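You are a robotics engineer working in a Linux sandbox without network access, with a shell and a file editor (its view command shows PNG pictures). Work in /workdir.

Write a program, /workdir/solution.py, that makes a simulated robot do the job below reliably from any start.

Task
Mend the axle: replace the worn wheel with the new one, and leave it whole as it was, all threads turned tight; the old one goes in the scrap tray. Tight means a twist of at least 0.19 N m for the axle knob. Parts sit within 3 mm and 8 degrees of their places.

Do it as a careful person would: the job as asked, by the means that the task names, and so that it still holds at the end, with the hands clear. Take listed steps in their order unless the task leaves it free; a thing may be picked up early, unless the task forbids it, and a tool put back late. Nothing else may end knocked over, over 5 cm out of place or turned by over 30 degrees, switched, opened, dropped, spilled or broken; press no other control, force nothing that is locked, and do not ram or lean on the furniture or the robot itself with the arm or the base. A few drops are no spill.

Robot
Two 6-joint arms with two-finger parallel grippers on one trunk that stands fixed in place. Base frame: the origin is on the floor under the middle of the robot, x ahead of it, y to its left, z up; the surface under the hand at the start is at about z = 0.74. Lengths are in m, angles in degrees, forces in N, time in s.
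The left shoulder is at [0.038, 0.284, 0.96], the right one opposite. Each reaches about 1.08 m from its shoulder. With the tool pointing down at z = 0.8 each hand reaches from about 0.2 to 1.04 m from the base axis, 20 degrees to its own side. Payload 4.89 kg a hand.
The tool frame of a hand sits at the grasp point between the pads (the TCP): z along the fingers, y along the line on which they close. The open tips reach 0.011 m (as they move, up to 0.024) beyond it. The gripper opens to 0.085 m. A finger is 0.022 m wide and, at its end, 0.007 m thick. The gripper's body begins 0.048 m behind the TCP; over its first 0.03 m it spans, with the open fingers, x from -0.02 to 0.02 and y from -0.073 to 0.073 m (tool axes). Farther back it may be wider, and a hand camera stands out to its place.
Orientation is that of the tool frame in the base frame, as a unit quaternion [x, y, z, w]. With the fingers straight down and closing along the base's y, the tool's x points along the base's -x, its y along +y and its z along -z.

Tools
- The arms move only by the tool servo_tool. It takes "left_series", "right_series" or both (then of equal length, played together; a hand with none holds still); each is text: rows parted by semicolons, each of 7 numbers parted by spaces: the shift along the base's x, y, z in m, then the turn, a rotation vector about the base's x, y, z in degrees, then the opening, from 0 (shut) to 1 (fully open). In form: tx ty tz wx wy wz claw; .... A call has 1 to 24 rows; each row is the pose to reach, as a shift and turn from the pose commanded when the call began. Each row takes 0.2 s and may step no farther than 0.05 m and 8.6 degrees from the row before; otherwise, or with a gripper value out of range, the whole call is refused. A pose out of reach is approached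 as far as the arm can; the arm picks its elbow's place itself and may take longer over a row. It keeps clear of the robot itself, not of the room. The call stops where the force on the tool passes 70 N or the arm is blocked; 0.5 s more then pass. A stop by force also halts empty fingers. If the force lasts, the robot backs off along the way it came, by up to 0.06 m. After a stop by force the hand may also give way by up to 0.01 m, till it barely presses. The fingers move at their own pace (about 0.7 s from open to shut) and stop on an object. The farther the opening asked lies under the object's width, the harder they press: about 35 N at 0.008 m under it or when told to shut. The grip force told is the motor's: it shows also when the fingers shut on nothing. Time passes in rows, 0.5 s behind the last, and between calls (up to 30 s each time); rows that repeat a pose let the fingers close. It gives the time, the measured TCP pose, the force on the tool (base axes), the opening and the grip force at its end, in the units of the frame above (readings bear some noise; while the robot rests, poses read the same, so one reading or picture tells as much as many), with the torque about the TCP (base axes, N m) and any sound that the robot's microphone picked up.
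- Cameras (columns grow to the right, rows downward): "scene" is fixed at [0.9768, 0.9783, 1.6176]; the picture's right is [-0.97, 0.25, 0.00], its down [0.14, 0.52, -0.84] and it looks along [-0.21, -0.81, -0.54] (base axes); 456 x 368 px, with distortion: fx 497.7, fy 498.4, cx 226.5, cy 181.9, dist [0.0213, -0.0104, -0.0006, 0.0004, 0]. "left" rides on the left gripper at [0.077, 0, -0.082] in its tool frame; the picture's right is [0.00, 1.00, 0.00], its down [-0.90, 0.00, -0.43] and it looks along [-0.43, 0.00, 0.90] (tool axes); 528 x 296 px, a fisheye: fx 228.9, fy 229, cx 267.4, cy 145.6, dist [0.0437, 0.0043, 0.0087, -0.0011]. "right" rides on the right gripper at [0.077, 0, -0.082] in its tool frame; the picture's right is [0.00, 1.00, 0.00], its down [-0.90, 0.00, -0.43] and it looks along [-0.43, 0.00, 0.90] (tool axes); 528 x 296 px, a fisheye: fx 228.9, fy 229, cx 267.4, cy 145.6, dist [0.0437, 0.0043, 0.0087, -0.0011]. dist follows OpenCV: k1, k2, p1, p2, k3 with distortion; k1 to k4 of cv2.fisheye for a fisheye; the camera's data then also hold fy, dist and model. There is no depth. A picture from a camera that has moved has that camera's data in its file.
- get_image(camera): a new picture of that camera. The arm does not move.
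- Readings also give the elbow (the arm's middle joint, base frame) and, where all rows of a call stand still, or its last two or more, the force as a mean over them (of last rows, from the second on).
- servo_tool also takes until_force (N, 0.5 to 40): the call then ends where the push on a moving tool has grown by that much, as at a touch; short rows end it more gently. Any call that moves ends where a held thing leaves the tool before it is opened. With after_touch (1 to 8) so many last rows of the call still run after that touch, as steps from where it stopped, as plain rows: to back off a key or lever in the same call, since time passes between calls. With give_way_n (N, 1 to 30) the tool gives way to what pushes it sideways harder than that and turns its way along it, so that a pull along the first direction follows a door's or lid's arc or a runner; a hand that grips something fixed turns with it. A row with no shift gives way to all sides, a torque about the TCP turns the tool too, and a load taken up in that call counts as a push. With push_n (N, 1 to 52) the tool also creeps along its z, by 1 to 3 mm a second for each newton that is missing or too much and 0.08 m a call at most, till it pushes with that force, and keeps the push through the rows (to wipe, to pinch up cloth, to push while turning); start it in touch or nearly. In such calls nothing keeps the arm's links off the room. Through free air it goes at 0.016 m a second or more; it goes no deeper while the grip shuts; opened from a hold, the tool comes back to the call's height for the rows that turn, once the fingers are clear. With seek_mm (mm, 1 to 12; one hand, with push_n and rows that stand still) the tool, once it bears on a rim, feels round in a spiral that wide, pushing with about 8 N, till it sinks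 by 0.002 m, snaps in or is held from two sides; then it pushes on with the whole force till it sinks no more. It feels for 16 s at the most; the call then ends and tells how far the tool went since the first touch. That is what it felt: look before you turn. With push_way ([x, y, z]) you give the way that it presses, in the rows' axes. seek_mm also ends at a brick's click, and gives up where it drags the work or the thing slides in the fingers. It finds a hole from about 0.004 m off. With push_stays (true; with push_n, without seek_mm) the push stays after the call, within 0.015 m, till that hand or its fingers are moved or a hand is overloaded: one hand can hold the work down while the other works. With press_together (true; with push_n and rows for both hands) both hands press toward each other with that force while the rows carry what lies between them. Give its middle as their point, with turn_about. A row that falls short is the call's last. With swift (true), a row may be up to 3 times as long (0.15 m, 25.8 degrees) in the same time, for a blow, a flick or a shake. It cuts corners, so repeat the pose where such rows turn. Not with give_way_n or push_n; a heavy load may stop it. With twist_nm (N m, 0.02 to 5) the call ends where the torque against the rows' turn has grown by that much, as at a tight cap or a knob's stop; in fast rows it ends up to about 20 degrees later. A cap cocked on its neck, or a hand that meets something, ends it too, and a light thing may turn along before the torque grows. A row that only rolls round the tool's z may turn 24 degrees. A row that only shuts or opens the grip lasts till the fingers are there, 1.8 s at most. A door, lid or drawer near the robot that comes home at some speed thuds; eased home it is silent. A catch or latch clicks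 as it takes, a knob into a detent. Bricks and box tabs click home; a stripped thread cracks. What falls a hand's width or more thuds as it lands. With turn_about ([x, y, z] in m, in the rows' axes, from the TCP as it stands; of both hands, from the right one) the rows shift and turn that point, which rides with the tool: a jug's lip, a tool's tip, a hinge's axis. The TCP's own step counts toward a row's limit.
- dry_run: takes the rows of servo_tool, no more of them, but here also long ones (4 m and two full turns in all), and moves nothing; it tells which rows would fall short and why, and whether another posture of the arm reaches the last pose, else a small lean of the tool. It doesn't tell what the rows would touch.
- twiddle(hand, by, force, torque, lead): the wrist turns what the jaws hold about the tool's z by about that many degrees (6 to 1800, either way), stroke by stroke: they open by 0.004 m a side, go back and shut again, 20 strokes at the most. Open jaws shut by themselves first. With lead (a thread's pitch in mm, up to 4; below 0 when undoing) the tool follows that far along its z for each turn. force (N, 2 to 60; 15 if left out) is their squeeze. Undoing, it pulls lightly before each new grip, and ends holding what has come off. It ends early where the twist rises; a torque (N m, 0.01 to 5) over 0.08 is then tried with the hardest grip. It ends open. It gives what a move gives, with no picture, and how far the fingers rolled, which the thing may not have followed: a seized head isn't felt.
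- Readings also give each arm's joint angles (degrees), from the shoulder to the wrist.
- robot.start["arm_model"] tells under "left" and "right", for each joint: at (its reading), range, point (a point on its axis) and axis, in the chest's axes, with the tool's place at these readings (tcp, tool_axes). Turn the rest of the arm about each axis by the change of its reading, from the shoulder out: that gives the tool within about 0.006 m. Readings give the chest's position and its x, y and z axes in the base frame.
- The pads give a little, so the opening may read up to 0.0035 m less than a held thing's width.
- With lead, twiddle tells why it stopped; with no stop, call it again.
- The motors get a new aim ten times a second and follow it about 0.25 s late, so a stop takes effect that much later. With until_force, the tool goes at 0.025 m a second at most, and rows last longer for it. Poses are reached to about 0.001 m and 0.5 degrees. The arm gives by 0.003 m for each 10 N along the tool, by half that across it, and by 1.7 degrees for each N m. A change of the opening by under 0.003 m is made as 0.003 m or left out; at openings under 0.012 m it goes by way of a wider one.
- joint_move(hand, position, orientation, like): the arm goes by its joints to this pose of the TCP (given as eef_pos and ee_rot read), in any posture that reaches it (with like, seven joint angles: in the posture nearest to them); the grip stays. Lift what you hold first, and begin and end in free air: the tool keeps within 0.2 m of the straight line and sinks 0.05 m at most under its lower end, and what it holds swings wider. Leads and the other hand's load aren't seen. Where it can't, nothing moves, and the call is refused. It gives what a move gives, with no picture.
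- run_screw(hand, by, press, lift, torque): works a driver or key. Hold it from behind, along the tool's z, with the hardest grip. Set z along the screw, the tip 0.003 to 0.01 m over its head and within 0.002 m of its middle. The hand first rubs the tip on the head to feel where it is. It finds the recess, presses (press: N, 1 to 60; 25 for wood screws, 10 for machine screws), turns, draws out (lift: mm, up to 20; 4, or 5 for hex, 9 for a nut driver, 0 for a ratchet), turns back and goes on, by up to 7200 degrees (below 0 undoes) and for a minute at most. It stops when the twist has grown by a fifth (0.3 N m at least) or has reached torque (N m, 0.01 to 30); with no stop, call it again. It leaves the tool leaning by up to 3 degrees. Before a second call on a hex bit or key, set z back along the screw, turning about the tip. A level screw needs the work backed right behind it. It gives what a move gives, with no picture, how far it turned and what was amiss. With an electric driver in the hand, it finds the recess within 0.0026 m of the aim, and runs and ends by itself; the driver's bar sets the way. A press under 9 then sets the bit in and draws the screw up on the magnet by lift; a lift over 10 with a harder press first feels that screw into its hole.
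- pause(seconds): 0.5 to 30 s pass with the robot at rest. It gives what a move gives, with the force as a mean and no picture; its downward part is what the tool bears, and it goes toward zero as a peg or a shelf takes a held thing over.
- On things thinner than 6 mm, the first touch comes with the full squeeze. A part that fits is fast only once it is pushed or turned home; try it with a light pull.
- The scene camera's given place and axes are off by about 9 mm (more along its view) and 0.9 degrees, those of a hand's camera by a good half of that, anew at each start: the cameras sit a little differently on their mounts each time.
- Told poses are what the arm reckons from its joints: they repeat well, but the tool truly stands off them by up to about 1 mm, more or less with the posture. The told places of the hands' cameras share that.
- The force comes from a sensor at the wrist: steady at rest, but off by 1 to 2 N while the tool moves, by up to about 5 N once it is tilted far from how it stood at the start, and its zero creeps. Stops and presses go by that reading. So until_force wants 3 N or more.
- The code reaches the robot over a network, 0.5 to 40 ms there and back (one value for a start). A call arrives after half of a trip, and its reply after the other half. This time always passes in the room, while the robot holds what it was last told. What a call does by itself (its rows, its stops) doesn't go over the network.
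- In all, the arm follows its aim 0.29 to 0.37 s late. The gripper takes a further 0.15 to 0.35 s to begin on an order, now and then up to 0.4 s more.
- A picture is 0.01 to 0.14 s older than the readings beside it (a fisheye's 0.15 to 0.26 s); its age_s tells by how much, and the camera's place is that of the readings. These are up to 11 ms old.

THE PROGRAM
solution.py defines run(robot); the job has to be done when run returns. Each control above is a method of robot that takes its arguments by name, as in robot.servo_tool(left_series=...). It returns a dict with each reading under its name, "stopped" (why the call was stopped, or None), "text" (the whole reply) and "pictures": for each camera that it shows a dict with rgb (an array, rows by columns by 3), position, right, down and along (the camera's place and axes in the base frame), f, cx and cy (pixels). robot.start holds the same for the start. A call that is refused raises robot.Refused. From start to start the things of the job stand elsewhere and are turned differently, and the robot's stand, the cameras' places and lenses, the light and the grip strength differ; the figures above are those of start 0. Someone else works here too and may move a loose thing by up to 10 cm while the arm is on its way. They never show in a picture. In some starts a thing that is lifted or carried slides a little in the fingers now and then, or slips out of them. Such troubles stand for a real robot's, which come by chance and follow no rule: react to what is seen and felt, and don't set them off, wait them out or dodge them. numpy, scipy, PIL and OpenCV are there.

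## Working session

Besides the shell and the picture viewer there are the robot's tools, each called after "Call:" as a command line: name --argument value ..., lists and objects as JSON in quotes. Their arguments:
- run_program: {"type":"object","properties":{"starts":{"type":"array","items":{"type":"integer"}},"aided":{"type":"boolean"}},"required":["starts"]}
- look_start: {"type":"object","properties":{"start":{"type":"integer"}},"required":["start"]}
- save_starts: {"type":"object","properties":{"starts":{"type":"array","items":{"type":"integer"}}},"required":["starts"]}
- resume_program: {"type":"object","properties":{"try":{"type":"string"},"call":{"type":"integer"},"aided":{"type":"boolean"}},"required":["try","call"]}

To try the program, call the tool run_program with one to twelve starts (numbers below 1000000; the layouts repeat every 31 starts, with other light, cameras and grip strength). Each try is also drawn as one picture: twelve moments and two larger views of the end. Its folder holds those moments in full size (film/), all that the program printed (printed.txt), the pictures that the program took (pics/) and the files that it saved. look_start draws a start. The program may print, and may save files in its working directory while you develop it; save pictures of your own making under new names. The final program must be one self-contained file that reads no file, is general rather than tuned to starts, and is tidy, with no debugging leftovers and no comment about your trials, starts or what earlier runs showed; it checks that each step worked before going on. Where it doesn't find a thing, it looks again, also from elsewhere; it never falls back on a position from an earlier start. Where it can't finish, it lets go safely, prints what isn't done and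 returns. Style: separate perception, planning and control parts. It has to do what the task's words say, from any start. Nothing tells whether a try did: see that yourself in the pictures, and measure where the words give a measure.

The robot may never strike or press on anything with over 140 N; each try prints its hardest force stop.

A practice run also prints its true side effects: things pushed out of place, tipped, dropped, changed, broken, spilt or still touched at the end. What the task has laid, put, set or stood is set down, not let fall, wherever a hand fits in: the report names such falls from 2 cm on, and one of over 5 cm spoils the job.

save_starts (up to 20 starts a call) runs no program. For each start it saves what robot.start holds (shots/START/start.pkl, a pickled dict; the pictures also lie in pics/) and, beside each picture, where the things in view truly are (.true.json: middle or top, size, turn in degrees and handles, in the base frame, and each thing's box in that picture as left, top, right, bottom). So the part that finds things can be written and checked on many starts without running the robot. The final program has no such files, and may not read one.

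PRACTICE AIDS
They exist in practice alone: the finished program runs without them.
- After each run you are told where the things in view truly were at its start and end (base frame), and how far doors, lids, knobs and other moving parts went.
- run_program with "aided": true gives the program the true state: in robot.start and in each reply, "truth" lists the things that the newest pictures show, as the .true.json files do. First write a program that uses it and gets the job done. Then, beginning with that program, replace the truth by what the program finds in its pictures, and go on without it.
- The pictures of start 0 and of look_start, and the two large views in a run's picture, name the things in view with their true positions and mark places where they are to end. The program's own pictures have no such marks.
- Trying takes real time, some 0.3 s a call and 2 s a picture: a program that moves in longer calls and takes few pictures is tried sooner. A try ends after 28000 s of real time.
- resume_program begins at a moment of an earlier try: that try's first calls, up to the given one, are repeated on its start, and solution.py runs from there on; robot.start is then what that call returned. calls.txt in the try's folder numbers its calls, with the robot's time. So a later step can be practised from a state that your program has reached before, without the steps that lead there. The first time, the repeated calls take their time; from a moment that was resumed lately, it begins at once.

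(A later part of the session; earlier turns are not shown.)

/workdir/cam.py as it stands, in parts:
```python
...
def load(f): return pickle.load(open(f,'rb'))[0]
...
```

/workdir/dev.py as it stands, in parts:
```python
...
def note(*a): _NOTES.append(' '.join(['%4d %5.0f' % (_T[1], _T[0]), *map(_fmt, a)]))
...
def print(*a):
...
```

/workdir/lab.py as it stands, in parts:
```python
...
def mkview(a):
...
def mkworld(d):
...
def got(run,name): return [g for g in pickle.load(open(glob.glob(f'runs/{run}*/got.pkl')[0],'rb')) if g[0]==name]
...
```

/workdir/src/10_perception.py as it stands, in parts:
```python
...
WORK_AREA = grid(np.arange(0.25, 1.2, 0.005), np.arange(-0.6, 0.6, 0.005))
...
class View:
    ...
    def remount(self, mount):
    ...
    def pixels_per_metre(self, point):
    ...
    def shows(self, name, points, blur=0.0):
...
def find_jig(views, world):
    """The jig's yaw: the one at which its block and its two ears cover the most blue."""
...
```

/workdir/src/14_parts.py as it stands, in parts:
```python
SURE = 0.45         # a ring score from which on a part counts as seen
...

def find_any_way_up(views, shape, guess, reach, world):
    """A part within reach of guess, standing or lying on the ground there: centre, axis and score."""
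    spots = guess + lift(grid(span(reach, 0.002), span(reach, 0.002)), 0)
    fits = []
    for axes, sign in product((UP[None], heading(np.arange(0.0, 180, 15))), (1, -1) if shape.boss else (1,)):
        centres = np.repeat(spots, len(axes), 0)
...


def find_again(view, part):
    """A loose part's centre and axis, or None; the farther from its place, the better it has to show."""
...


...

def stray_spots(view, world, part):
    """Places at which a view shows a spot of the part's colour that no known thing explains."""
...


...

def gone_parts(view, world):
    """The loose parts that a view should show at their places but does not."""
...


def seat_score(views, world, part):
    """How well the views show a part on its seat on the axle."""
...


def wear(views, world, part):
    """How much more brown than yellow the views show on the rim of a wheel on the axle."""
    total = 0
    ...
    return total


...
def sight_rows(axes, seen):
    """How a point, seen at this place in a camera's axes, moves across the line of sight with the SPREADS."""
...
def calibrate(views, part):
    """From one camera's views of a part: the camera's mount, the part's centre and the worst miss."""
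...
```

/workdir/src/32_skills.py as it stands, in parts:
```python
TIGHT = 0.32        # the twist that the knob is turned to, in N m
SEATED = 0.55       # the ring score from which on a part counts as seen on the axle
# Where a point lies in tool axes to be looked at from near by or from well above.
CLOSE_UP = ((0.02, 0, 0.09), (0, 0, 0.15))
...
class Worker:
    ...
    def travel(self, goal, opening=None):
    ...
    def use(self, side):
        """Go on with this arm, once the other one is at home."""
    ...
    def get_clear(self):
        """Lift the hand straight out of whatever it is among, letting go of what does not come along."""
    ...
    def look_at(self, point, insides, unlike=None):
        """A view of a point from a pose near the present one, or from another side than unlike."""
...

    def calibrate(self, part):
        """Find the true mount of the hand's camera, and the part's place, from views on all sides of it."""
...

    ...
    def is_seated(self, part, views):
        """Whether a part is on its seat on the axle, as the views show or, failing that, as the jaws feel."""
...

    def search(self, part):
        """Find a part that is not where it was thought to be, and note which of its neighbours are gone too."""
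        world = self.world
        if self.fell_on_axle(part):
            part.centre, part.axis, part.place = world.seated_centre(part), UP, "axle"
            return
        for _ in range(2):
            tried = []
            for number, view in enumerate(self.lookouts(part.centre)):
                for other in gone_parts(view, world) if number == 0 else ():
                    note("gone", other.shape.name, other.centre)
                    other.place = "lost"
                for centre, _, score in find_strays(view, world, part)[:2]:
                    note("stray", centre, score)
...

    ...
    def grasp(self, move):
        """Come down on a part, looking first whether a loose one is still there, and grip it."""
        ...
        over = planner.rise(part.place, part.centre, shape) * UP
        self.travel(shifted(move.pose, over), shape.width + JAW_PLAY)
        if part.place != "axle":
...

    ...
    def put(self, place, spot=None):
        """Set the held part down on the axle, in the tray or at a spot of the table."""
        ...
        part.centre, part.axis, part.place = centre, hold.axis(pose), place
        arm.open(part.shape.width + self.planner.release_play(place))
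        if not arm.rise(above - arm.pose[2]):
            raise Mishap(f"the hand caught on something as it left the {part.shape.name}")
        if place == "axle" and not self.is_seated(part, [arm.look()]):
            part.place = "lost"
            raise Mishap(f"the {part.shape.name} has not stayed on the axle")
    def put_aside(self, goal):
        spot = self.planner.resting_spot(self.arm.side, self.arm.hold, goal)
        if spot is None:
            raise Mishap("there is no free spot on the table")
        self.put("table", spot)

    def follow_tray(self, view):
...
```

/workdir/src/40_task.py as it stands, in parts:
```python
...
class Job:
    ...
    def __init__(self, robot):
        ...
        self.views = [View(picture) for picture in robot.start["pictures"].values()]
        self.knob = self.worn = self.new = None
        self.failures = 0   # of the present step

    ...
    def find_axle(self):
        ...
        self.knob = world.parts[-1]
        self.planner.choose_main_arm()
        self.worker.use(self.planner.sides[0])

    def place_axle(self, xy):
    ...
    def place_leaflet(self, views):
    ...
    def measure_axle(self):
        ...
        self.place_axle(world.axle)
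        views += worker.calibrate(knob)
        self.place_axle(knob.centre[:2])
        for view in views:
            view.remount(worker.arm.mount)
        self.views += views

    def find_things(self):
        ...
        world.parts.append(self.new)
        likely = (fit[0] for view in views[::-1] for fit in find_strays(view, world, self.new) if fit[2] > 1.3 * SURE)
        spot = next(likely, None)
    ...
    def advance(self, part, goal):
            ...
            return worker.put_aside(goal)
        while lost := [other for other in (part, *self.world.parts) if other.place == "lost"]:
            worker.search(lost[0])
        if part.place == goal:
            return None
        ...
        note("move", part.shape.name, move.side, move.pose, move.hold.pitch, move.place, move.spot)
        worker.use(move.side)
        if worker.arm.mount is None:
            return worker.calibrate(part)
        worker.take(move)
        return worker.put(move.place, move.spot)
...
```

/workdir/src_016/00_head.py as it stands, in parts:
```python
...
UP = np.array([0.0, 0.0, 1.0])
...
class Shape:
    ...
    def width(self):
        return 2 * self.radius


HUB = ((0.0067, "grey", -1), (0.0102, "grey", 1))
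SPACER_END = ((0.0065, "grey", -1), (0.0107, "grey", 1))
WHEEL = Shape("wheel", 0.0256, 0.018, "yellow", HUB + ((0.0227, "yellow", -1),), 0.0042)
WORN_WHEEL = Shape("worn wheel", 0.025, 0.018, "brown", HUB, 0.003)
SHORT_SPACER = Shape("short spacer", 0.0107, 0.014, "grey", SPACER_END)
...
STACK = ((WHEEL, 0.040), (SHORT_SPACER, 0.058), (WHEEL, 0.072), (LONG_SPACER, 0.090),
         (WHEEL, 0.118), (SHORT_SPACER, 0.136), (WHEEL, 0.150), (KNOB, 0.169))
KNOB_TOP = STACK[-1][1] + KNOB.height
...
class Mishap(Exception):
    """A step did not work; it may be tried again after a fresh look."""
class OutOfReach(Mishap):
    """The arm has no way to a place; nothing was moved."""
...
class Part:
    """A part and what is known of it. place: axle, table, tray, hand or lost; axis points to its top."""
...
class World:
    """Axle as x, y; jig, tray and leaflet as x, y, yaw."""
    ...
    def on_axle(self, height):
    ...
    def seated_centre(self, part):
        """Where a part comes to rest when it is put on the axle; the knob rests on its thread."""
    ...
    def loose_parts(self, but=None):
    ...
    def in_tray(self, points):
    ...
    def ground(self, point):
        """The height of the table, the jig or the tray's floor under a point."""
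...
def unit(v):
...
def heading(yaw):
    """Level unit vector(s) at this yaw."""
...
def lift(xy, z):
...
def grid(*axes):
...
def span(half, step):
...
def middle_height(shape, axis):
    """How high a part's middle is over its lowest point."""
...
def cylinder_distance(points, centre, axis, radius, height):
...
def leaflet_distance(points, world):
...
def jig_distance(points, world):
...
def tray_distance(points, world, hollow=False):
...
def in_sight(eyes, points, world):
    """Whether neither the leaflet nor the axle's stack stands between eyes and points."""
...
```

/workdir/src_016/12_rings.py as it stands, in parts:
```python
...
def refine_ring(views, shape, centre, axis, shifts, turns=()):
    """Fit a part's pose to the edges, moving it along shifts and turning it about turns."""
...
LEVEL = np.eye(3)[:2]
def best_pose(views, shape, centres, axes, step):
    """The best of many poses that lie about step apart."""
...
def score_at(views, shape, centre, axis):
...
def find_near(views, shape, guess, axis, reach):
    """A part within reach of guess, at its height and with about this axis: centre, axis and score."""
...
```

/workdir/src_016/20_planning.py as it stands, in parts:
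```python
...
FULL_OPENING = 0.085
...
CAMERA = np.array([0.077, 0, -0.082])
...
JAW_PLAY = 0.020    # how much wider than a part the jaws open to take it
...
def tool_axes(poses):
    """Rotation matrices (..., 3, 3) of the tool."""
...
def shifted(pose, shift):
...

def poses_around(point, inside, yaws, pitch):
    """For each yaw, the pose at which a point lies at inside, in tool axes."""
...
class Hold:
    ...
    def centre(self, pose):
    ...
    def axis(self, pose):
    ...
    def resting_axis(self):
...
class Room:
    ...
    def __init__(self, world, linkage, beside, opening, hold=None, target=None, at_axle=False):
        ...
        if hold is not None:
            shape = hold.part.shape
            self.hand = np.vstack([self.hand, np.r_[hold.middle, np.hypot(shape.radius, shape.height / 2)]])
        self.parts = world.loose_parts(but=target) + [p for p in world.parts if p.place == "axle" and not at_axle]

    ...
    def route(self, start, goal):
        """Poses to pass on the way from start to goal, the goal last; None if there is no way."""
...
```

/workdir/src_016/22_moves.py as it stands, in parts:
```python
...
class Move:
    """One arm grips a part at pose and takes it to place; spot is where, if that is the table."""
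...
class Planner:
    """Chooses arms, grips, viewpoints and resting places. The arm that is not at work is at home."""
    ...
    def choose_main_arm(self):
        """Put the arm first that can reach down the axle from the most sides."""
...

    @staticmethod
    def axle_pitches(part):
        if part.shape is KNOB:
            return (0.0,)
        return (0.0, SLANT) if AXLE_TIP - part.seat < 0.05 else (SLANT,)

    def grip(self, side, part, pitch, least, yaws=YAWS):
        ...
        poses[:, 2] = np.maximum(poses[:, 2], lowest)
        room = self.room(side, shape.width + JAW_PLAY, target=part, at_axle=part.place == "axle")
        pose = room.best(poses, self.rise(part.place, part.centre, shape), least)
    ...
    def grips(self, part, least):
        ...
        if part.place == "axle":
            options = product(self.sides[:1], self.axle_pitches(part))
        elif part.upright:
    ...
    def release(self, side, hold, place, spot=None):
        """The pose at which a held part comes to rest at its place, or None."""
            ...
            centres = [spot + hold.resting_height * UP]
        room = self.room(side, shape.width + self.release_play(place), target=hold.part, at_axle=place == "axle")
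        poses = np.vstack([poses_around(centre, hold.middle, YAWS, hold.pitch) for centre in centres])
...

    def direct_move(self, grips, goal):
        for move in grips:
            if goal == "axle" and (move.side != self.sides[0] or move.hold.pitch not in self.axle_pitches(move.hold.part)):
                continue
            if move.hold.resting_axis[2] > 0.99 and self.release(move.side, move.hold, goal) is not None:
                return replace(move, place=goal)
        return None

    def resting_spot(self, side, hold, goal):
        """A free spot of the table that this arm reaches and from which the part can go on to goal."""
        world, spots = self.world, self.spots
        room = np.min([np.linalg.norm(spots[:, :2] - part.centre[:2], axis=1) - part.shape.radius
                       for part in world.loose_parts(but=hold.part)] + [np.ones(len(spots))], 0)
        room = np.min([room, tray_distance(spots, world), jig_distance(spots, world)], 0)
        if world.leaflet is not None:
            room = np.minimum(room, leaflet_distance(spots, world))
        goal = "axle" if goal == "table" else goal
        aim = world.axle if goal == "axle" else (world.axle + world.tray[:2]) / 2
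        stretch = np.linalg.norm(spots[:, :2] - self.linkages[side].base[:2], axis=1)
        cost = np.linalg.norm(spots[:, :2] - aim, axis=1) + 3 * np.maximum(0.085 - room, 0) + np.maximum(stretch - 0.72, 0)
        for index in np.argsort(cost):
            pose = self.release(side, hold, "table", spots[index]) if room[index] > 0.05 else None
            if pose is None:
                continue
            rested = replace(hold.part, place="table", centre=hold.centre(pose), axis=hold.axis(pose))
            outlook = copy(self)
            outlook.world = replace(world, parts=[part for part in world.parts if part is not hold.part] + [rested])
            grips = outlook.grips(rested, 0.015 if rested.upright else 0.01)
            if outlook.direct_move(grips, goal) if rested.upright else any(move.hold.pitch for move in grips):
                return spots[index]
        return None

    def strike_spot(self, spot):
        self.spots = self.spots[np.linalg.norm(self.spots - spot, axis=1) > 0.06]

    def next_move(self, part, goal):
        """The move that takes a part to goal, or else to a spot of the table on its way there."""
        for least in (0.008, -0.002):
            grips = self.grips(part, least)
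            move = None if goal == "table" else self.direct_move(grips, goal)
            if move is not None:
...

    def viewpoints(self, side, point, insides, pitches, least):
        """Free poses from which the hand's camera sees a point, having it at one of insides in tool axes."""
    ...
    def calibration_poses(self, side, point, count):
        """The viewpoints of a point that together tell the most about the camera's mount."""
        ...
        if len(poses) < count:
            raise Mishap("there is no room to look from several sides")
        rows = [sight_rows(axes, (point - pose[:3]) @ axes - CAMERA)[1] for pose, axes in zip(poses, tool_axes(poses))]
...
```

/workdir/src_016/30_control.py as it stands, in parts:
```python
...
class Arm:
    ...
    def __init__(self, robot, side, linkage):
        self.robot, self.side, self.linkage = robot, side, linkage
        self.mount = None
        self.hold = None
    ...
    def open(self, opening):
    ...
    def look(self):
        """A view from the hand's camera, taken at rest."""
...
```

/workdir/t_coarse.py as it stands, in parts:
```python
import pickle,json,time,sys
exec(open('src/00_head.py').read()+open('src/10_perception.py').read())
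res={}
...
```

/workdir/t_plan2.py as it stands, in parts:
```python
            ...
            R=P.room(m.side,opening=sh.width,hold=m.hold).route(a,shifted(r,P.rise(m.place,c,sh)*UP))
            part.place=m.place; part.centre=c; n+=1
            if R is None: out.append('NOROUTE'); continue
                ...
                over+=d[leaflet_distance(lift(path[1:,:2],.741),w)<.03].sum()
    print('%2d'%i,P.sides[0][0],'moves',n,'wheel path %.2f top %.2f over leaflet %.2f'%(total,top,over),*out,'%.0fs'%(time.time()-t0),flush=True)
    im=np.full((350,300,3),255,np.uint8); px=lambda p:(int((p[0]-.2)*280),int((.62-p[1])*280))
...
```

View /workdir/v/a.png

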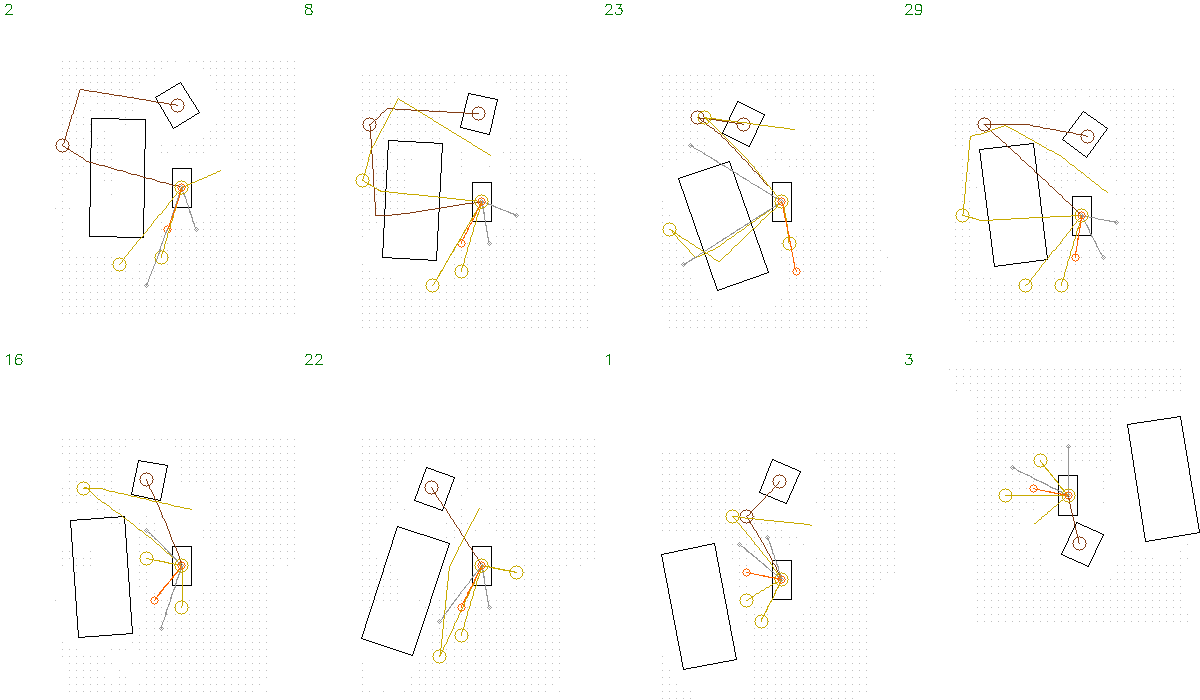

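```bash
cd /workdir && python3 - <<'E'
def sub(f,a,b):
    s=open(f).read(); assert s.count(a)==1,(f,a,s.count(a)); open(f,'w').write(s.replace(a,b))
M='src/22_moves.py'
s=open(M).read()
a=s.index('    def direct_move('); b=s.index('    def viewpoints(')
s=s[:a]+'''    def direct_move(self, grips, goal):
        """The first of the grips with which a part goes to goal at one go, or None."""
        for move in grips:
            if goal == "axle" and move.hold.pitch not in self.axle_pitches(move.hold.part):
                continue
            if move.hold.resting_axis[2] > 0.99 and self.release(move.side, move.hold, goal) is not None:
                return replace(move, place=goal)
        return None

    def goes_on(self, hold, pose, goal):
        """Whether a part that is set down with the hand at pose can be taken on toward goal from there."""
        rested = replace(hold.part, place="table", centre=hold.centre(pose), axis=hold.axis(pose))
        outlook = copy(self)
        outlook.world = replace(self.world, parts=[part for part in self.world.parts if part is not hold.part] + [rested])
        if not rested.upright:
            return any(move.hold.pitch for move in outlook.grips(rested, 0.01))
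        return outlook.direct_move(outlook.grips(rested, 0.015), goal) is not None

    def move_aside(self, grips, goal):
        """The grip and the free spot of the table from which a part best goes on to goal, or None."""
        world, spots, part = self.world, self.spots, grips[0].hold.part
        room = [np.linalg.norm(spots[:, :2] - other.centre[:2], axis=1) - other.shape.radius
                for other in world.loose_parts(but=part)] + [tray_distance(spots, world), jig_distance(spots, world)]
        goal = "axle" if goal == "table" else goal
        aim = lift(world.axle if goal == "axle" else (world.axle + world.tray[:2]) / 2, world.table)
        cost = np.linalg.norm(spots - aim, axis=1)
        if world.leaflet is not None:
            room.append(leaflet_distance(spots, world))
            cost += 0.3 * (leaflet_distance(np.linspace(spots, aim, 30), world).min(0) < 0.02)
        room = np.min(room, 0)
        cost += 3 * np.maximum(0.085 - room, 0)
        costs = [cost + 0.03 * rank + np.maximum(np.linalg.norm(spots - self.linkages[move.side].base, axis=1) - 0.75, 0)
                 for rank, move in enumerate(grips)]
        for rank, index in zip(*np.unravel_index(np.argsort(costs, axis=None), np.shape(costs))):
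            move = grips[rank]
            pose = self.release(move.side, move.hold, "table", spots[index]) if room[index] > 0.05 else None
            if pose is not None and self.goes_on(move.hold, pose, goal):
                return replace(move, place="table", spot=spots[index])
        return None

    def strike_spot(self, spot):
        self.spots = self.spots[np.linalg.norm(self.spots - spot, axis=1) > 0.06]

    def next_move(self, part, goal):
        """The move that takes a part to goal, or else to a spot of the table on its way there."""
        for grips in filter(None, (self.grips(part, least) for least in (0.008, -0.002))):
            move = goal != "table" and self.direct_move(grips, goal) or self.move_aside(grips, goal)
            if move is not None:
                return move
        raise Mishap(f"no arm has a way to move the {part.shape.name}")

'''+s[b:]
open(M,'w').write(s)
sub(M,"options = product(self.sides[:1], self.axle_pitches(part))","options = product(self.sides, self.axle_pitches(part))")
sub('src/32_skills.py','''        spot = self.planner.resting_spot(self.arm.side, self.arm.hold, goal)
        if spot is None:
            raise Mishap("there is no free spot on the table")
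        self.put("table", spot)
''','''        move = self.planner.move_aside([Move(self.arm.side, self.arm.pose, self.arm.hold)], goal)
        if move is None:
            raise Mishap("there is no free spot on the table")
        self.put("table", move.spot)
''')
s=open('t_plan2.py').read().replace("part.place=m.place; part.centre=c; n+=1","part.place=m.place; part.centre=c; n+=1; seq+=(m.side[0] if m.side==P.sides[0] else m.side[0].upper())").replace("n=0\n","n=0; seq=''\n").replace("'moves',n,","'moves',n,seq,")
open('t_plan2.py','w').write(s)
E
(python3 t_plan2.py 0 & python3 t_plan2.py 1; wait) | sort -n
```

```text
 0 r moves 12 rrrrrLrrrrrr wheel path 1.86 top 0.24 over leaflet 0.00 4s
 1 r moves 12 rrrrrLLrrrrr wheel path 1.63 top 0.24 over leaflet 0.00 3s
 2 r moves 12 rrrLrLrrLrrr wheel path 1.70 top 0.24 over leaflet 0.00 3s
 3 l moves 12 llllllllllll wheel path 1.54 top 0.24 over leaflet 0.00 4s
 4 l moves 12 llllllllllll wheel path 1.67 top 0.23 over leaflet 0.00 4s
 5 l moves 12 llllllllllll wheel path 1.59 top 0.24 over leaflet 0.00 4s
 6 l moves 12 llllllllllll wheel path 1.53 top 0.24 over leaflet 0.00 4s
 7 l moves 12 llllllllllll wheel path 1.54 top 0.24 over leaflet 0.00 5s
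 8 r moves 12 rrrrLLLLrrrr wheel path 2.11 top 0.23 over leaflet 0.00 4s
 9 l moves 12 llllllllllll wheel path 1.66 top 0.23 over leaflet 0.00 5s
10 l moves 12 llllllllllll wheel path 1.61 top 0.24 over leaflet 0.00 5s
11 l moves 12 llllllllllll wheel path 1.69 top 0.24 over leaflet 0.00 5s
12 l moves 12 llllllllllll wheel path 1.52 top 0.24 over leaflet 0.00 5s
13 l moves 12 llllRlllllll wheel path 1.56 top 0.24 over leaflet 0.00 5s
14 l moves 12 lllRllllllll wheel path 1.49 top 0.23 over leaflet 0.00 5s
15 l moves 12 llllllllllll wheel path 1.58 top 0.24 over leaflet 0.00 5s
16 r moves 12 rrrrrrLrrrrr wheel path 1.59 top 0.24 over leaflet 0.00 3s
17 l moves 12 llllllllllll wheel path 1.66 top 0.24 over leaflet 0.00 5s
18 r moves 12 rrrLrLrrrrrr wheel path 1.74 top 0.23 over leaflet 0.00 4s
19 r moves 12 rrrrrrLrrrrr wheel path 1.62 top 0.24 over leaflet 0.00 4s
20 l moves 12 llllllllllll wheel path 1.57 top 0.24 over leaflet 0.00 5s
21 l moves 12 lllllRllllll wheel path 1.67 top 0.23 over leaflet 0.00 5s
22 r moves 12 rrrrrrLrrrrr wheel path 1.77 top 0.23 over leaflet 0.00 3s
23 r moves 12 rrLLrLLrLLrr wheel path 1.66 top 0.23 over leaflet 0.00 4s
24 l moves 12 llllllllllll wheel path 1.55 top 0.23 over leaflet 0.00 5s
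25 l moves 12 llllllllllll wheel path 1.59 top 0.24 over leaflet 0.00 5s
26 l moves 12 llllllllllll wheel path 1.57 top 0.24 over leaflet 0.00 5s
27 l moves 12 llllllllllll wheel path 1.58 top 0.23 over leaflet 0.00 5s
28 r moves 12 rrrrrLrrrrrr wheel path 1.68 top 0.24 over leaflet 0.00 3s
29 r moves 12 rrrLrLLrLrrr wheel path 1.77 top 0.24 over leaflet 0.00 3s
30 l moves 12 llllllllllll wheel path 1.55 top 0.24 over leaflet 0.00 5s
```

```bash
cd /workdir && cat > t_cal2.py <<'E'
import pickle,glob,time,sys
exec(''.join(open(f).read() for f in sorted(glob.glob('src/[012]*.py'))))
Ls=pickle.load(open('layouts.pkl','rb'))
def world(l):
    w=World(axle=np.array(l['axle']),jig=np.r_[l['axle'],0],tray=np.array(l['tray']),leaflet=np.array(l['leaflet']))
    w.parts=[Part(s,z,'axle',w.on_axle(z+s.height/2)) for s,z in STACK]+[Part(WHEEL,0.072,'table',np.array(l['wheel']))]
    return w
for i in Ls:
    s=pickle.load(open(f'shots/{i}/start.pkl','rb')); w=world(Ls[i]); P=Planner(w,s); P.choose_main_arm(); out=[]
    point=w.on_axle(KNOB_TOP)
    for side in P.sides:
        try: poses=np.array(P.calibration_poses(side,point,6))
        except Mishap: out.append('none'); continue
        rows=np.vstack([np.eye(9)]+[sight_rows(a,(point-p[:3])@a-CAMERA)[1] for p,a in zip(poses,tool_axes(poses))])
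        C=np.linalg.inv(rows.T@rows)
        r=sight_rows(np.eye(3),np.array([0,0,.06])-CAMERA)[1].copy(); r[:,:3]=0
        pose=P.linkages[side].home; n=''
        for p in poses:
            R=P.room(side,opening=.085).route(pose,p); pose=p; n+='X' if R is None else str(len(R))
        out.append('%s knob %.2f look %.2f yaw %d %s'%(side[0],20*np.sqrt(C[0,0]+C[1,1]),.4*np.sqrt(np.trace(r@C@r.T)),np.ptp(poses[:,3]),n))
    print(i,*out,sep=' | ')
E
python3 t_cal2.py
```

```text
0 | r knob 0.25 look 0.48 yaw 285 111111 | l knob 0.28 look 0.57 yaw 195 111111
1 | r knob 0.26 look 0.46 yaw 270 111111 | l knob 0.83 look 0.98 yaw 75 111111
2 | r knob 0.28 look 0.57 yaw 195 111111 | l knob 0.36 look 0.71 yaw 135 111111
3 | l knob 0.26 look 0.53 yaw 270 111111 | r knob 0.28 look 0.59 yaw 255 121112
4 | l knob 0.26 look 0.46 yaw 270 111111 | r knob 0.50 look 0.77 yaw 105 111111
5 | l knob 0.25 look 0.48 yaw 240 111111 | r knob 0.25 look 0.48 yaw 315 111111
6 | l knob 0.26 look 0.53 yaw 270 111111 | r knob 0.28 look 0.58 yaw 240 121112
7 | l knob 0.25 look 0.48 yaw 240 211111 | r knob 0.25 look 0.48 yaw 240 111111
8 | r knob 0.26 look 0.46 yaw 270 111111 | l knob 0.42 look 0.74 yaw 120 111111
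9 | l knob 0.28 look 0.58 yaw 240 111112 | r knob 0.38 look 0.72 yaw 150 111111
10 | l knob 0.25 look 0.48 yaw 240 111111 | r knob 0.25 look 0.48 yaw 300 111111
11 | l knob 0.25 look 0.48 yaw 240 111111 | r knob 0.28 look 0.57 yaw 195 111111
12 | l knob 0.25 look 0.48 yaw 300 111111 | r knob 0.25 look 0.46 yaw 255 111111
13 | l knob 0.25 look 0.48 yaw 285 111111 | r knob 0.26 look 0.46 yaw 270 111111
14 | l knob 0.25 look 0.48 yaw 240 111111 | r knob 0.25 look 0.46 yaw 270 111111
15 | l knob 0.25 look 0.48 yaw 240 111111 | r knob 0.28 look 0.58 yaw 210 121111
16 | r knob 0.26 look 0.46 yaw 270 111111 | l knob 0.50 look 0.77 yaw 105 111111
17 | l knob 0.25 look 0.48 yaw 300 111111 | r knob 0.48 look 0.75 yaw 105 111111
18 | r knob 0.26 look 0.46 yaw 270 111111 | l knob 0.42 look 0.74 yaw 120 111111
19 | r knob 0.26 look 0.46 yaw 270 111111 | l knob 0.28 look 0.58 yaw 240 121112
20 | l knob 0.25 look 0.48 yaw 240 111111 | r knob 0.25 look 0.46 yaw 270 111111
21 | l knob 0.26 look 0.46 yaw 270 111111 | r knob 0.50 look 0.77 yaw 105 111111
22 | r knob 0.26 look 0.46 yaw 270 111111 | l knob 0.50 look 0.77 yaw 105 111111
23 | r knob 0.26 look 0.46 yaw 270 111111 | l knob 0.40 look 0.73 yaw 135 111111
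24 | l knob 0.25 look 0.48 yaw 240 111111 | r knob 0.25 look 0.48 yaw 240 111111
25 | l knob 0.25 look 0.48 yaw 240 111111 | r knob 0.28 look 0.57 yaw 195 111111
26 | l knob 0.25 look 0.48 yaw 240 111111 | r knob 0.25 look 0.48 yaw 299 111111
27 | l knob 0.25 look 0.48 yaw 240 111111 | r knob 0.25 look 0.46 yaw 270 111111
28 | r knob 0.25 look 0.48 yaw 225 111111 | l knob 0.48 look 0.75 yaw 105 111111
29 | r knob 0.26 look 0.46 yaw 270 111111 | l knob 0.50 look 0.77 yaw 105 111111
30 | l knob 0.25 look 0.48 yaw 240 211111 | r knob 0.25 look 0.48 yaw 240 111111
```

```bash
cd /workdir && python3 - <<'E'
def sub(f,a,b):
    s=open(f).read(); assert s.count(a)==1,(f,a,s.count(a)); open(f,'w').write(s.replace(a,b))
def cut(f,a,b,new):
    s=open(f).read(); i=s.index(a); j=s.index(b,i); open(f,'w').write(s[:i]+new+s[j:])
S='src/32_skills.py'; T='src/40_task.py'; P='src/14_parts.py'; M='src/22_moves.py'; C='src/30_control.py'
cut(P,'def find_any_way_up(','def find_again(','''def resting_fits(views, shape, guess, reach, world):
    """For each way in which a part can stand or lie on the ground within reach of guess: centre, axis and score."""
    spots = guess + lift(grid(span(reach, 0.002), span(reach, 0.002)), 0)
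    fits = []
    for axes, sign in product((UP[None], heading(np.arange(0.0, 180, 15))), (1, -1) if shape.boss else (1,)):
        centres = np.repeat(spots, len(axes), 0)
        centres[:, 2] = world.ground(guess) + middle_height(shape, axes[0])
        centre, axis = best_pose(views, shape, centres, np.tile(sign * axes, (len(spots), 1)), 0.002)
        centre, axis = refine_ring(views, shape, centre, axis, LEVEL, UP)
        fits.append((centre, axis, score_at(views, shape, centre, axis)))
    return fits


def find_any_way_up(view, shape, guess, reach, world):
    return max(resting_fits([view], shape, guess, reach, world), key=lambda fit: fit[2])


def leaning_fit(views, shape, marks):
    """A part at any height and lean, about where the views' rays through their marks meet: centre and axis."""
    across = [np.eye(3) - np.outer(ray, ray) for ray in unit(marks - np.array([view.position for view in views]))]
    meeting = np.linalg.lstsq(np.vstack(across), np.concatenate([a @ m for a, m in zip(across, marks)]), rcond=None)[0]
    rises = np.linspace(-1 if shape.boss else 0, 1, 140)
    axes = heading(137.5 * np.arange(len(rises))) * np.sqrt(1 - rises[:, None] ** 2) + np.outer(rises, UP)
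    centres = meeting + grid(*[span(0.006, 0.003)] * 3)
    centre, axis = best_pose(views, shape, np.repeat(centres, len(axes), 0), np.tile(axes, (len(centres), 1)), 0.003)
    centre, axis = refine_ring(views, shape, centre, axis, np.eye(3), np.eye(3))
    return centre, axis if shape.boss else axis * np.copysign(1, axis[2])


def on_bare_ground(view, shape, centres):
    """The share of table or tray that a view shows around parts at these centres."""
    ring = (shape.ball + 0.006) * heading(np.arange(0.0, 360, 30)) @ view.axes.T
    return (view.shows("table", centres[..., None, :] + ring) + view.shows("red", centres[..., None, :] + ring)).mean(-1)


def plausible(views, part, centre, axis, world):
    """Whether every view shows a part at this pose, and it is neither in the ground nor in another part.

    A grey part is easily mistaken: it has to show very well, or else to lie alone on bare ground.
    """
    shape = part.shape
    score = min(score_at([view], shape, centre, axis) for view in views)
    note("plausible?", shape.name, centre, axis, score, [on_bare_ground(view, shape, centre) for view in views])
    if centre[2] - middle_height(shape, axis) < world.table - 0.004 or any(
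            cylinder_distance(centre, other.centre, other.axis, other.shape.radius, other.shape.height) < 0.002
            for other in world.parts if other is not part and other.place != "lost"):
        return False
    if shape.colour == "grey" and abs(axis[2]) < 0.1:
        return score > 0.75 * SURE and min(on_bare_ground(view, shape, centre) for view in views) > 0.7
    return score > SURE * (1.6 if shape.colour == "grey" else 1.1)


def identify(views, part, guess, world):
    """The centre and axis of a loose part that two close views show near guess, or None."""
    shape = part.shape
    fits = resting_fits(views, shape, guess, 0.021, world)
    leaning = leaning_fit(views, shape, np.array([find_any_way_up(view, shape, guess, 0.027, world)[0] for view in views]))
    fits.append((*leaning, score_at(views, shape, *leaning) - 0.08))
    fits.sort(key=lambda fit: -fit[2])
    return next((fit[:2] for fit in fits if plausible(views, part, *fit[:2], world)), None)


''')
cut(P,'def stray_spots(','def gone_parts(','''def explained(view, world, part, points):
    """Whether a view shows some other loose part where it would show this one at these points."""
    rays = unit(points - view.position)
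    return np.any([np.linalg.norm(np.cross(rays, other.centre - view.position), axis=-1)
                   < other.shape.ball + 0.3 * part.shape.ball for other in world.loose_parts(but=part)], 0)


def stray_spots(view, world, part):
    """Places at which a view shows a spot of the part's colour that no known thing explains."""
    shape = part.shape
    points = lift(WORK_AREA, world.table + shape.height / 2)
    blur = min(0.7 * shape.ball * view.pixels_per_metre(world.on_axle(0)), 12)
    value = np.where(explained(view, world, part, points), 0, view.shows(shape.colour, points, blur))
    image = value.reshape(len(np.unique(WORK_AREA[:, 0])), -1)
    peaks = np.flatnonzero((image == cv2.dilate(image, np.ones((9, 9)))).ravel() & (value > 0.08))
    peaks = peaks[in_sight(view.position, points[peaks], world)]
    return points[peaks[np.argsort(-on_bare_ground(view, shape, points[peaks]) * np.sqrt(value[peaks]))[:5]]]


def find_strays(view, world, part):
    """What may be the part, the likeliest first: centre and score."""
    fits = [find_any_way_up(view, part.shape, spot, 0.012, world) for spot in stray_spots(view, world, part)]
    fits = [(centre, score) for centre, _, score in fits if score > 0.6 * SURE and not explained(view, world, part, centre)
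            and (part.shape.colour != "grey" or on_bare_ground(view, part.shape, centre) > 0.6)]
    return sorted(fits, key=lambda fit: -fit[1])


''')
sub('src/00_head.py','''        return 2 * self.radius
''','''        return 2 * self.radius

    @property
    def ball(self):
        """The radius of the least ball that holds the part."""
        return np.hypot(self.radius, self.height / 2)
''')
sub('src/20_planning.py','''            shape = hold.part.shape
            self.hand = np.vstack([self.hand, np.r_[hold.middle, np.hypot(shape.radius, shape.height / 2)]])
''','''            self.hand = np.vstack([self.hand, np.r_[hold.middle, hold.part.shape.ball]])
''')
sub(C,'self.mount = None','self.mount = np.zeros(6)')
cut(S,'    def calibrate(self, part):','    def search(','''    def calibrate(self, side, part):
        """Find the true mount of a hand's camera from views all round a part; gives them and the part's centre."""
        poses = self.planner.calibration_poses(side, part.centre + part.shape.height / 2 * UP, 6)
        self.use(side)
        arm, views = self.arm, []
        for pose in poses[::1 if arm.pose[3] < np.mean(poses, 0)[3] else -1]:
            self.travel(pose, FULL_OPENING)
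            views.append(arm.look())
        mount, centre, miss = calibrate(views, part)
        note("calibrated", arm.side, mount * 1000, centre, miss * 1000)
        if miss > 0.002:
            raise Mishap(f"the views of the {part.shape.name} do not agree")
        arm.mount = mount
        for view in views:
            view.remount(mount)
        return views, centre

    def inspect(self, part, guess):
        """Look closely for a loose part at guess, and note how it lies if it is there."""
        world = self.world
        first = self.look_at(guess, CLOSE_UP)
        centre, _, score = find_any_way_up(first, part.shape, guess, 0.024, world)
        note("inspect", part.shape.name, guess, centre, score)
        if score < 0.7 * SURE:
            return False
        found = identify([first, self.look_at(centre, CLOSE_UP, unlike=first)], part, centre, world)
        if found is not None:
            part.centre, part.axis = found
            part.place = "tray" if world.in_tray(part.centre) else "table"
        return found is not None

    def feels_seated(self, part):
        """Whether the jaws find a part on its seat on the axle."""
        felt = False
        seated = replace(part, place="axle", centre=self.world.seated_centre(part), axis=UP)
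        for move in self.planner.grips(seated, -0.002)[:1]:
            with suppress(Mishap):
                self.grasp(move)
                felt = True
            self.arm.open(part.shape.width + JAW_PLAY)
            self.get_clear()
        note("felt", felt)
        return felt

    def fell_on_axle(self, part):
        """Whether a part that left the jaws over the axle has slid down to its seat."""
        world = self.world
        return (np.linalg.norm(part.centre[:2] - world.axle) < 0.15 and part.centre[2] > world.table + 0.07
                and all(other.seat < part.seat for other in world.parts if other.place == "axle")
                and self.feels_seated(part))

''')
sub(S,'''        if self.fell_on_axle(part):
            part.centre, part.axis, part.place = world.seated_centre(part), UP, "axle"
            return
        for _ in range(2):
            tried = []
''','''        for _ in range(2):
            if self.fell_on_axle(part):
                part.centre, part.axis, part.place = world.seated_centre(part), UP, "axle"
                return
            tried = []
''')
sub(S,'for centre, _, score in find_strays(view, world, part)[:2]:','for centre, score in find_strays(view, world, part)[:2]:')
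sub(S,'''        if place == "axle" and not self.is_seated(part, [arm.look()]):
''','''        if place == "axle" and not (shows_seated(arm.look(), self.world, part) or self.feels_seated(part)):
''')
sub(S,'SEATED = 0.55       # the ring score from which on a part counts as seen on the axle\n','')
cut(P,'def seat_score(','def wear(','''def shows_seated(view, world, part):
    """Whether a view clearly shows a part on its seat on the axle."""
    seat = world.seated_centre(part)
    centre, _, score = find_near([view], part.shape, seat, UP, 0.0015)
    note("seated?", part.shape.name, (centre - seat) * 1000, score)
    return score > 1.2 * SURE and np.linalg.norm(centre - seat) < 0.004


''')
sub(T,'''        views += worker.calibrate(knob)
        self.place_axle(knob.centre[:2])
        for view in views:
            view.remount(worker.arm.mount)
        self.views += views
''','''        close_views, centre = worker.calibrate(worker.arm.side, knob)
        self.place_axle(centre[:2])
        for view in views:
            view.remount(worker.arm.mount)
        self.views += views + close_views
        self.place_leaflet(self.views)
        with suppress(OutOfReach):
            self.views += worker.calibrate(self.planner.other(worker.arm.side), knob)[0]
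''')
sub(M,'raise Mishap("there is no room to look from several sides")','raise OutOfReach("there is no room to look from several sides")')
sub(T,'''if fit[2] > 1.3 * SURE)''','''if fit[1] > 1.3 * SURE)''')
sub(T,'''        while lost := [other for other in (part, *self.world.parts) if other.place == "lost"]:
            worker.search(lost[0])
''','''        while lost := [other for other in (part, *self.world.parts) if other.place == "lost"]:
            worker.search(max(lost, key=lambda other: other.shape.radius))
''')
sub(T,'''        worker.use(move.side)
        if worker.arm.mount is None:
            return worker.calibrate(part)
''','')
sub(M,'''cost + 0.03 * rank + np.maximum(''','''cost + 0.03 * rank + 0.1 * (move.side != grips[0].side)
                 + np.maximum(''')
# the jaws open less in the tray, for gripping as well
sub(M,'''    @staticmethod
    def release_play(place):
        return 0.007 if place == "tray" else JAW_PLAY

''','')
sub(M,'room = self.room(side, shape.width + JAW_PLAY, target=part,','room = self.room(side, clear_opening(shape, part.place), target=part,')
sub(M,'shape.width + self.release_play(place)','clear_opening(shape, place)')
sub('src/20_planning.py','''def poses_around(''','''def clear_opening(shape, place):
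    """The opening at which the jaws pass a part at its place."""
    return shape.width + (0.007 if place == "tray" else JAW_PLAY)


def poses_around(''')
sub(S,'self.travel(shifted(move.pose, over), shape.width + JAW_PLAY)','self.travel(shifted(move.pose, over), clear_opening(shape, part.place))')
sub(S,'arm.open(part.shape.width + self.planner.release_play(place))','arm.open(clear_opening(part.shape, place))')
E
grep -n "views\[-8:\]" src/*.py; sed -n '/def measure_axle/,/def undo_knob/p' src/40_task.py; (python3 t_plan2.py 0 & python3 t_plan2.py 1; wait) | sort -n | grep "[LR]"
```

```text
src/40_task.py:84:        world.jig = find_jig(views[-8:], world)
src/40_task.py:92:        wears = {part: wear(views[-8:], world, part) for part in world.parts if part.shape is WHEEL}
    def measure_axle(self):
        """Feel the height of the knob, then calibrate the camera on it and so place the axle exactly."""
        world, worker, knob = self.world, self.worker, self.knob
        first = worker.look_at(knob.centre, OVERVIEW)
        views = [first, worker.look_at(knob.centre, OVERVIEW, unlike=first)]
        fits = [find_near([view], KNOB, knob.centre, UP, 0.045) for view in views]
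        note("knob", fits)
        if min(fit[2] for fit in fits) < 0.7 * SURE:
            raise Mishap("the knob does not show from above")
        self.place_axle(np.mean([fit[0][:2] for fit in fits], 0))
        self.place_leaflet(self.views + views)
        world.table = worker.knob_top() - KNOB_TOP
        self.place_axle(world.axle)
        close_views, centre = worker.calibrate(worker.arm.side, knob)
        self.place_axle(centre[:2])
        for view in views:
            view.remount(worker.arm.mount)
        self.views += views + close_views
        self.place_leaflet(self.views)
        with suppress(OutOfReach):
            self.views += worker.calibrate(self.planner.other(worker.arm.side), knob)[0]

    def find_things(self):
        """Map the table from the views so far, looking from elsewhere for what they do not show."""
        world, views = self.world, self.views
        self.place_leaflet(views)
        world.jig = find_jig(views[-8:], world)
        lookouts = self.worker.lookouts(world.on_axle(0))
        while (tray := find_tray(views, world)) is None:
            views.append(next(lookouts, None))
            if views[-1] is None:
                raise GiveUp("the tray is nowhere to be seen")
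        world.tray = tray
        self.planner.spots = bare_table(views, world)
        wears = {part: wear(views[-8:], world, part) for part in world.parts if part.shape is WHEEL}
        self.worn = max(wears, key=wears.get)
        self.worn.shape = WORN_WHEEL
        self.new = Part(WHEEL, self.worn.seat, "lost", world.on_axle(0))
        note("things", world.leaflet, world.tray, world.jig, list(wears.values()))
        world.parts.append(self.new)
        likely = (fit[0] for view in views[::-1] for fit in find_strays(view, world, self.new) if fit[1] > 1.3 * SURE)
        spot = next(likely, None)
        with suppress(OutOfReach):
            if spot is not None and self.worker.inspect(self.new, spot):
                return
        self.worker.search(self.new)

    def undo_knob(self):
 0 r moves 12 rrrrrLrrrrrr wheel path 1.86 top 0.24 over leaflet 0.00 4s
 1 r moves 12 rrrrrLLrrrrr wheel path 1.63 top 0.24 over leaflet 0.00 3s
 2 r moves 12 rrrrrLrrrrrr wheel path 2.06 top 0.23 over leaflet 0.00 3s
 8 r moves 12 rrrrrLLrrrrr wheel path 2.11 top 0.23 over leaflet 0.00 3s
16 r moves 12 rrrrrrLrrrrr wheel path 1.59 top 0.24 over leaflet 0.00 3s
18 r moves 12 rrrrrLrrrrrr wheel path 1.74 top 0.24 over leaflet 0.00 4s
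19 r moves 12 rrrrrrLrrrrr wheel path 1.62 top 0.24 over leaflet 0.00 4s
21 l moves 12 lllllRllllll wheel path 1.67 top 0.23 over leaflet 0.00 5s
22 r moves 12 rrrrrrLrrrrr wheel path 1.77 top 0.23 over leaflet 0.00 3s
23 r moves 12 rrLrrLLrrLrr wheel path 2.14 top 0.24 over leaflet 0.00 4s
28 r moves 12 rrrrrLrrrrrr wheel path 1.68 top 0.24 over leaflet 0.00 3s
29 r moves 12 rrrrrLLrrrrr wheel path 2.20 top 0.24 over leaflet 0.05 3s
```

```bash
cd /workdir && python3 - <<'E'
def sub(f,a,b):
    s=open(f).read(); assert s.count(a)==1,(f,a,s.count(a)); open(f,'w').write(s.replace(a,b))
T='src/40_task.py'
sub(T,'''        self.planner.choose_main_arm()
        self.worker.use(self.planner.sides[0])
''','''        self.planner.choose_main_arm()
''')
sub(T,'''        """Feel the height of the knob, then calibrate the camera on it and so place the axle exactly."""
        world, worker, knob = self.world, self.worker, self.knob
''','''        """Feel the height of the knob, then calibrate the cameras on it and so place the axle exactly."""
        world, worker, knob = self.world, self.worker, self.knob
        main, second = self.planner.sides
        worker.use(main)
''')
sub(T,'''        close_views, centre = worker.calibrate(worker.arm.side, knob)
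        self.place_axle(centre[:2])
        for view in views:
            view.remount(worker.arm.mount)
        self.views += views + close_views
        self.place_leaflet(self.views)
        with suppress(OutOfReach):
            self.views += worker.calibrate(self.planner.other(worker.arm.side), knob)[0]
''','''        self.close_views, centre = worker.calibrate(main, knob)
        self.place_axle(centre[:2])
        self.views += views
        self.place_leaflet(self.views + self.close_views)
        with suppress(OutOfReach):
            self.close_views += worker.calibrate(second, knob)[0]
''')
sub(T,'''        world, views = self.world, self.views
''','''        world, views = self.world, self.views + self.close_views
''')
sub(T,'find_jig(views[-8:], world)','find_jig(self.close_views, world)')
sub(T,'wear(views[-8:], world, part)','wear(self.close_views, part)')
sub('src/14_parts.py','def wear(views, world, part):','def wear(views, part):')
sub(T,'''        self.knob = self.worn = self.new = None
''','''        self.close_views = []   # those that the cameras were calibrated on
        self.knob = self.worn = self.new = None
''')
E
cat > t_id.py <<'E'
from lab import *
import os
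LOG=[]
def note(*a): LOG.append(a)
import lab; lab.note=note
ims=[]
for run in sys.argv[2:]:
    L=pickle.load(open(f'runs/{run}/log.pkl','rb'))
    for h,call,args,res in pickle.load(open(f'runs/{run}/got.pkl','rb')):
        if h=='find_any_way_up' and isinstance(args[0],list) and len(args[0])==2: vs,name,guess,w=args[0],args[1],args[2],args[4]
        elif h=='identify': vs,name,guess,w=args[0],args[1]['shape'],args[2],args[3]
        else: continue
        vs=[mkview(a) for a in vs]; w=mkworld(w)
        part=next(p for p in w.parts if p.place=='lost' and p.shape.name==name)
        LOG.clear(); t=time.time(); r=identify(vs,part,guess,w); t=time.time()-t
        T=min((x for x in L[call][2]['truth'] if 'centre' in x),key=lambda x:np.linalg.norm(np.array(x['centre'])-guess))
        d=np.linalg.norm(np.array(T['centre'])-guess)
        print(run[-2:],call,name,'| truth',T['name'],'d %.0f z %.3f tilt %d'%(d*1000,T['centre'][2],T['tilt']),'|',None if r is None else 'err %.1f tilt %.0f'%(1000*np.linalg.norm(r[0]-T['centre']),np.degrees(np.arccos(r[1][2]))),'|',' '.join('%.0f:%.2f/%.1f'%(np.degrees(np.arccos(min(a[3][2],1))),a[4],min(a[5])) for a in LOG),flush=True)
E
(python3 t_id.py 0 018_start85 018_start88 > v/i1.txt & python3 t_id.py 1 018_start90 018_start92 > v/i2.txt; wait); cat v/i1.txt v/i2.txt
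```

```text
85 36 wheel | truth wheel d 1 z 0.749 tilt 0 | err 1.6 tilt 0 | 0:0.77/1.0
85 106 wheel | truth wheel d 2 z 0.749 tilt 0 | err 16.7 tilt 90 | 0:0.76/1.0 2:0.75/1.0 90:0.53/0.8
85 122 short spacer | truth wheel d 4 z 0.749 tilt 0 | None | 0:0.90/0.3 90:0.85/0.6 37:0.87/0.4
85 156 wheel | truth wheel d 2 z 0.749 tilt 0 | err 1.7 tilt 0 | 0:0.72/1.0
85 237 wheel | truth wheel d 1 z 0.749 tilt 0 | err 0.9 tilt 0 | 0:0.76/1.0
85 247 short spacer | truth wheel d 12 z 0.749 tilt 0 | None | 2:0.90/0.2 0:0.48/0.2 90:0.33/0.5
85 256 wheel | truth wheel d 24 z 0.749 tilt 0 | err 16.9 tilt 90 | 0:0.80/0.8 1:0.82/0.8 90:0.58/0.7
85 344 short spacer | truth worn wheel d 499 z 0.753 tilt 0 | None | 90:0.30/0.5 88:0.32/0.3 0:0.24/0.3
85 405 wheel | truth wheel d 2 z 0.749 tilt 180 | err 1.8 tilt 0 | 0:0.74/1.0
85 421 short spacer | truth worn wheel d 458 z 0.753 tilt 0 | None | 90:0.21/0.3 42:0.29/0.2 0:0.29/0.2
85 431 short spacer | truth worn wheel d 69 z 0.753 tilt 0 | err 72.0 tilt 90 | 90:0.53/0.9
85 445 short spacer | truth worn wheel d 58 z 0.753 tilt 0 | err 76.5 tilt 90 | 90:0.39/0.9
85 455 short spacer | truth scrap tray d 393 z 0.755 tilt 0 | None | 40:0.25/0.4 90:0.07/0.4 0:0.18/0.3
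85 462 short spacer | truth worn wheel d 76 z 0.753 tilt 0 | None | 47:0.46/0.7 90:0.32/0.8 0:0.23/0.9
85 471 short spacer | truth short spacer d 3 z 0.750 tilt 90 | err 4.4 tilt 90 | 0:0.57/1.0 90:0.52/1.0
85 488 short spacer | truth short spacer d 7 z 0.750 tilt 90 | err 6.5 tilt 90 | 39:0.55/1.0 90:0.42/1.0
85 498 short spacer | truth short spacer d 7 z 0.750 tilt 90 | err 5.9 tilt 90 | 0:0.56/1.0 13:0.56/1.0 90:0.41/1.0
85 515 short spacer | truth short spacer d 7 z 0.750 tilt 90 | err 6.2 tilt 90 | 39:0.56/1.0 0:0.49/1.0 90:0.41/1.0
85 532 short spacer | truth short spacer d 7 z 0.750 tilt 90 | err 6.2 tilt 90 | 90:0.41/1.0
85 542 short spacer | truth short spacer d 6 z 0.750 tilt 90 | err 9.3 tilt 90 | 0:0.55/1.0 90:0.52/1.0
85 559 short spacer | truth short spacer d 7 z 0.750 tilt 90 | err 1.8 tilt 90 | 90:0.47/1.0
88 37 wheel | truth wheel d 1 z 0.749 tilt 0 | err 1.1 tilt 0 | 0:0.83/0.9
88 240 wheel | truth wheel d 1 z 0.749 tilt 0 | err 15.7 tilt 90 | 0:0.80/1.0 1:0.82/1.0 90:0.52/0.7
90 39 wheel | truth wheel d 0 z 0.749 tilt 0 | err 0.2 tilt 0 | 0:0.74/1.0
90 167 worn wheel | truth worn wheel d 1 z 0.749 tilt 0 | err 0.8 tilt 0 | 0:0.70/1.0
90 262 long spacer | truth short spacer d 15 z 0.747 tilt 0 | None | 77:0.50/0.7 90:0.17/0.9 0:0.09/1.0
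90 294 long spacer | truth long spacer d 42 z 0.782 tilt 0 | None | 17:0.40/0.4 0:0.46/0.1 90:0.33/0.5
90 304 long spacer | truth wheel d 7 z 0.749 tilt 0 | None | 13:0.85/0.0 0:0.51/0.1 90:0.65/0.4
90 315 long spacer | truth short spacer d 16 z 0.747 tilt 0 | None | 80:0.50/0.9 90:0.20/0.9 0:0.09/1.0
90 330 long spacer | truth short spacer d 9 z 0.747 tilt 0 | err 6.4 tilt 90 | 90:0.50/1.0
90 346 long spacer | truth long spacer d 42 z 0.782 tilt 0 | None | 21:0.52/0.5 90:0.36/0.4 0:0.14/0.5
90 356 long spacer | truth wheel d 7 z 0.749 tilt 0 | None | 13:0.85/0.0 0:0.50/0.1 90:0.57/0.5
90 367 long spacer | truth short spacer d 16 z 0.747 tilt 0 | None | 79:0.50/0.9 90:0.20/0.9 0:0.09/1.0
92 41 wheel | truth wheel d 1 z 0.749 tilt 0 | err 0.9 tilt 0 | 0:0.85/1.0
92 113 knob | truth axle knob d 1 z 0.748 tilt 0 | err 1.3 tilt 0 | 0:0.93/1.0
92 174 wheel | truth wheel d 1 z 0.749 tilt 180 | err 1.3 tilt 0 | 0:0.83/1.0
92 245 wheel | truth wheel d 1 z 0.749 tilt 0 | err 1.0 tilt 0 | 0:0.84/0.9
92 263 wheel | truth wheel d 1 z 0.749 tilt 0 | err 1.0 tilt 0 | 0:0.84/0.9
92 281 wheel | truth wheel d 1 z 0.749 tilt 0 | err 0.9 tilt 0 | 0:0.85/0.9
92 299 wheel | truth wheel d 1 z 0.749 tilt 0 | err 1.0 tilt 0 | 0:0.85/0.9
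92 317 wheel | truth wheel d 1 z 0.749 tilt 0 | err 1.2 tilt 0 | 0:0.84/0.9
92 335 wheel | truth wheel d 1 z 0.749 tilt 0 | err 0.8 tilt 0 | 0:0.85/0.9
92 353 wheel | truth wheel d 1 z 0.749 tilt 0 | err 1.0 tilt 0 | 0:0.85/0.9
92 371 wheel | truth wheel d 1 z 0.749 tilt 0 | err 1.0 tilt 0 | 0:0.84/0.9
92 389 wheel | truth wheel d 0 z 0.749 tilt 0 | err 0.7 tilt 0 | 0:0.85/0.9
```

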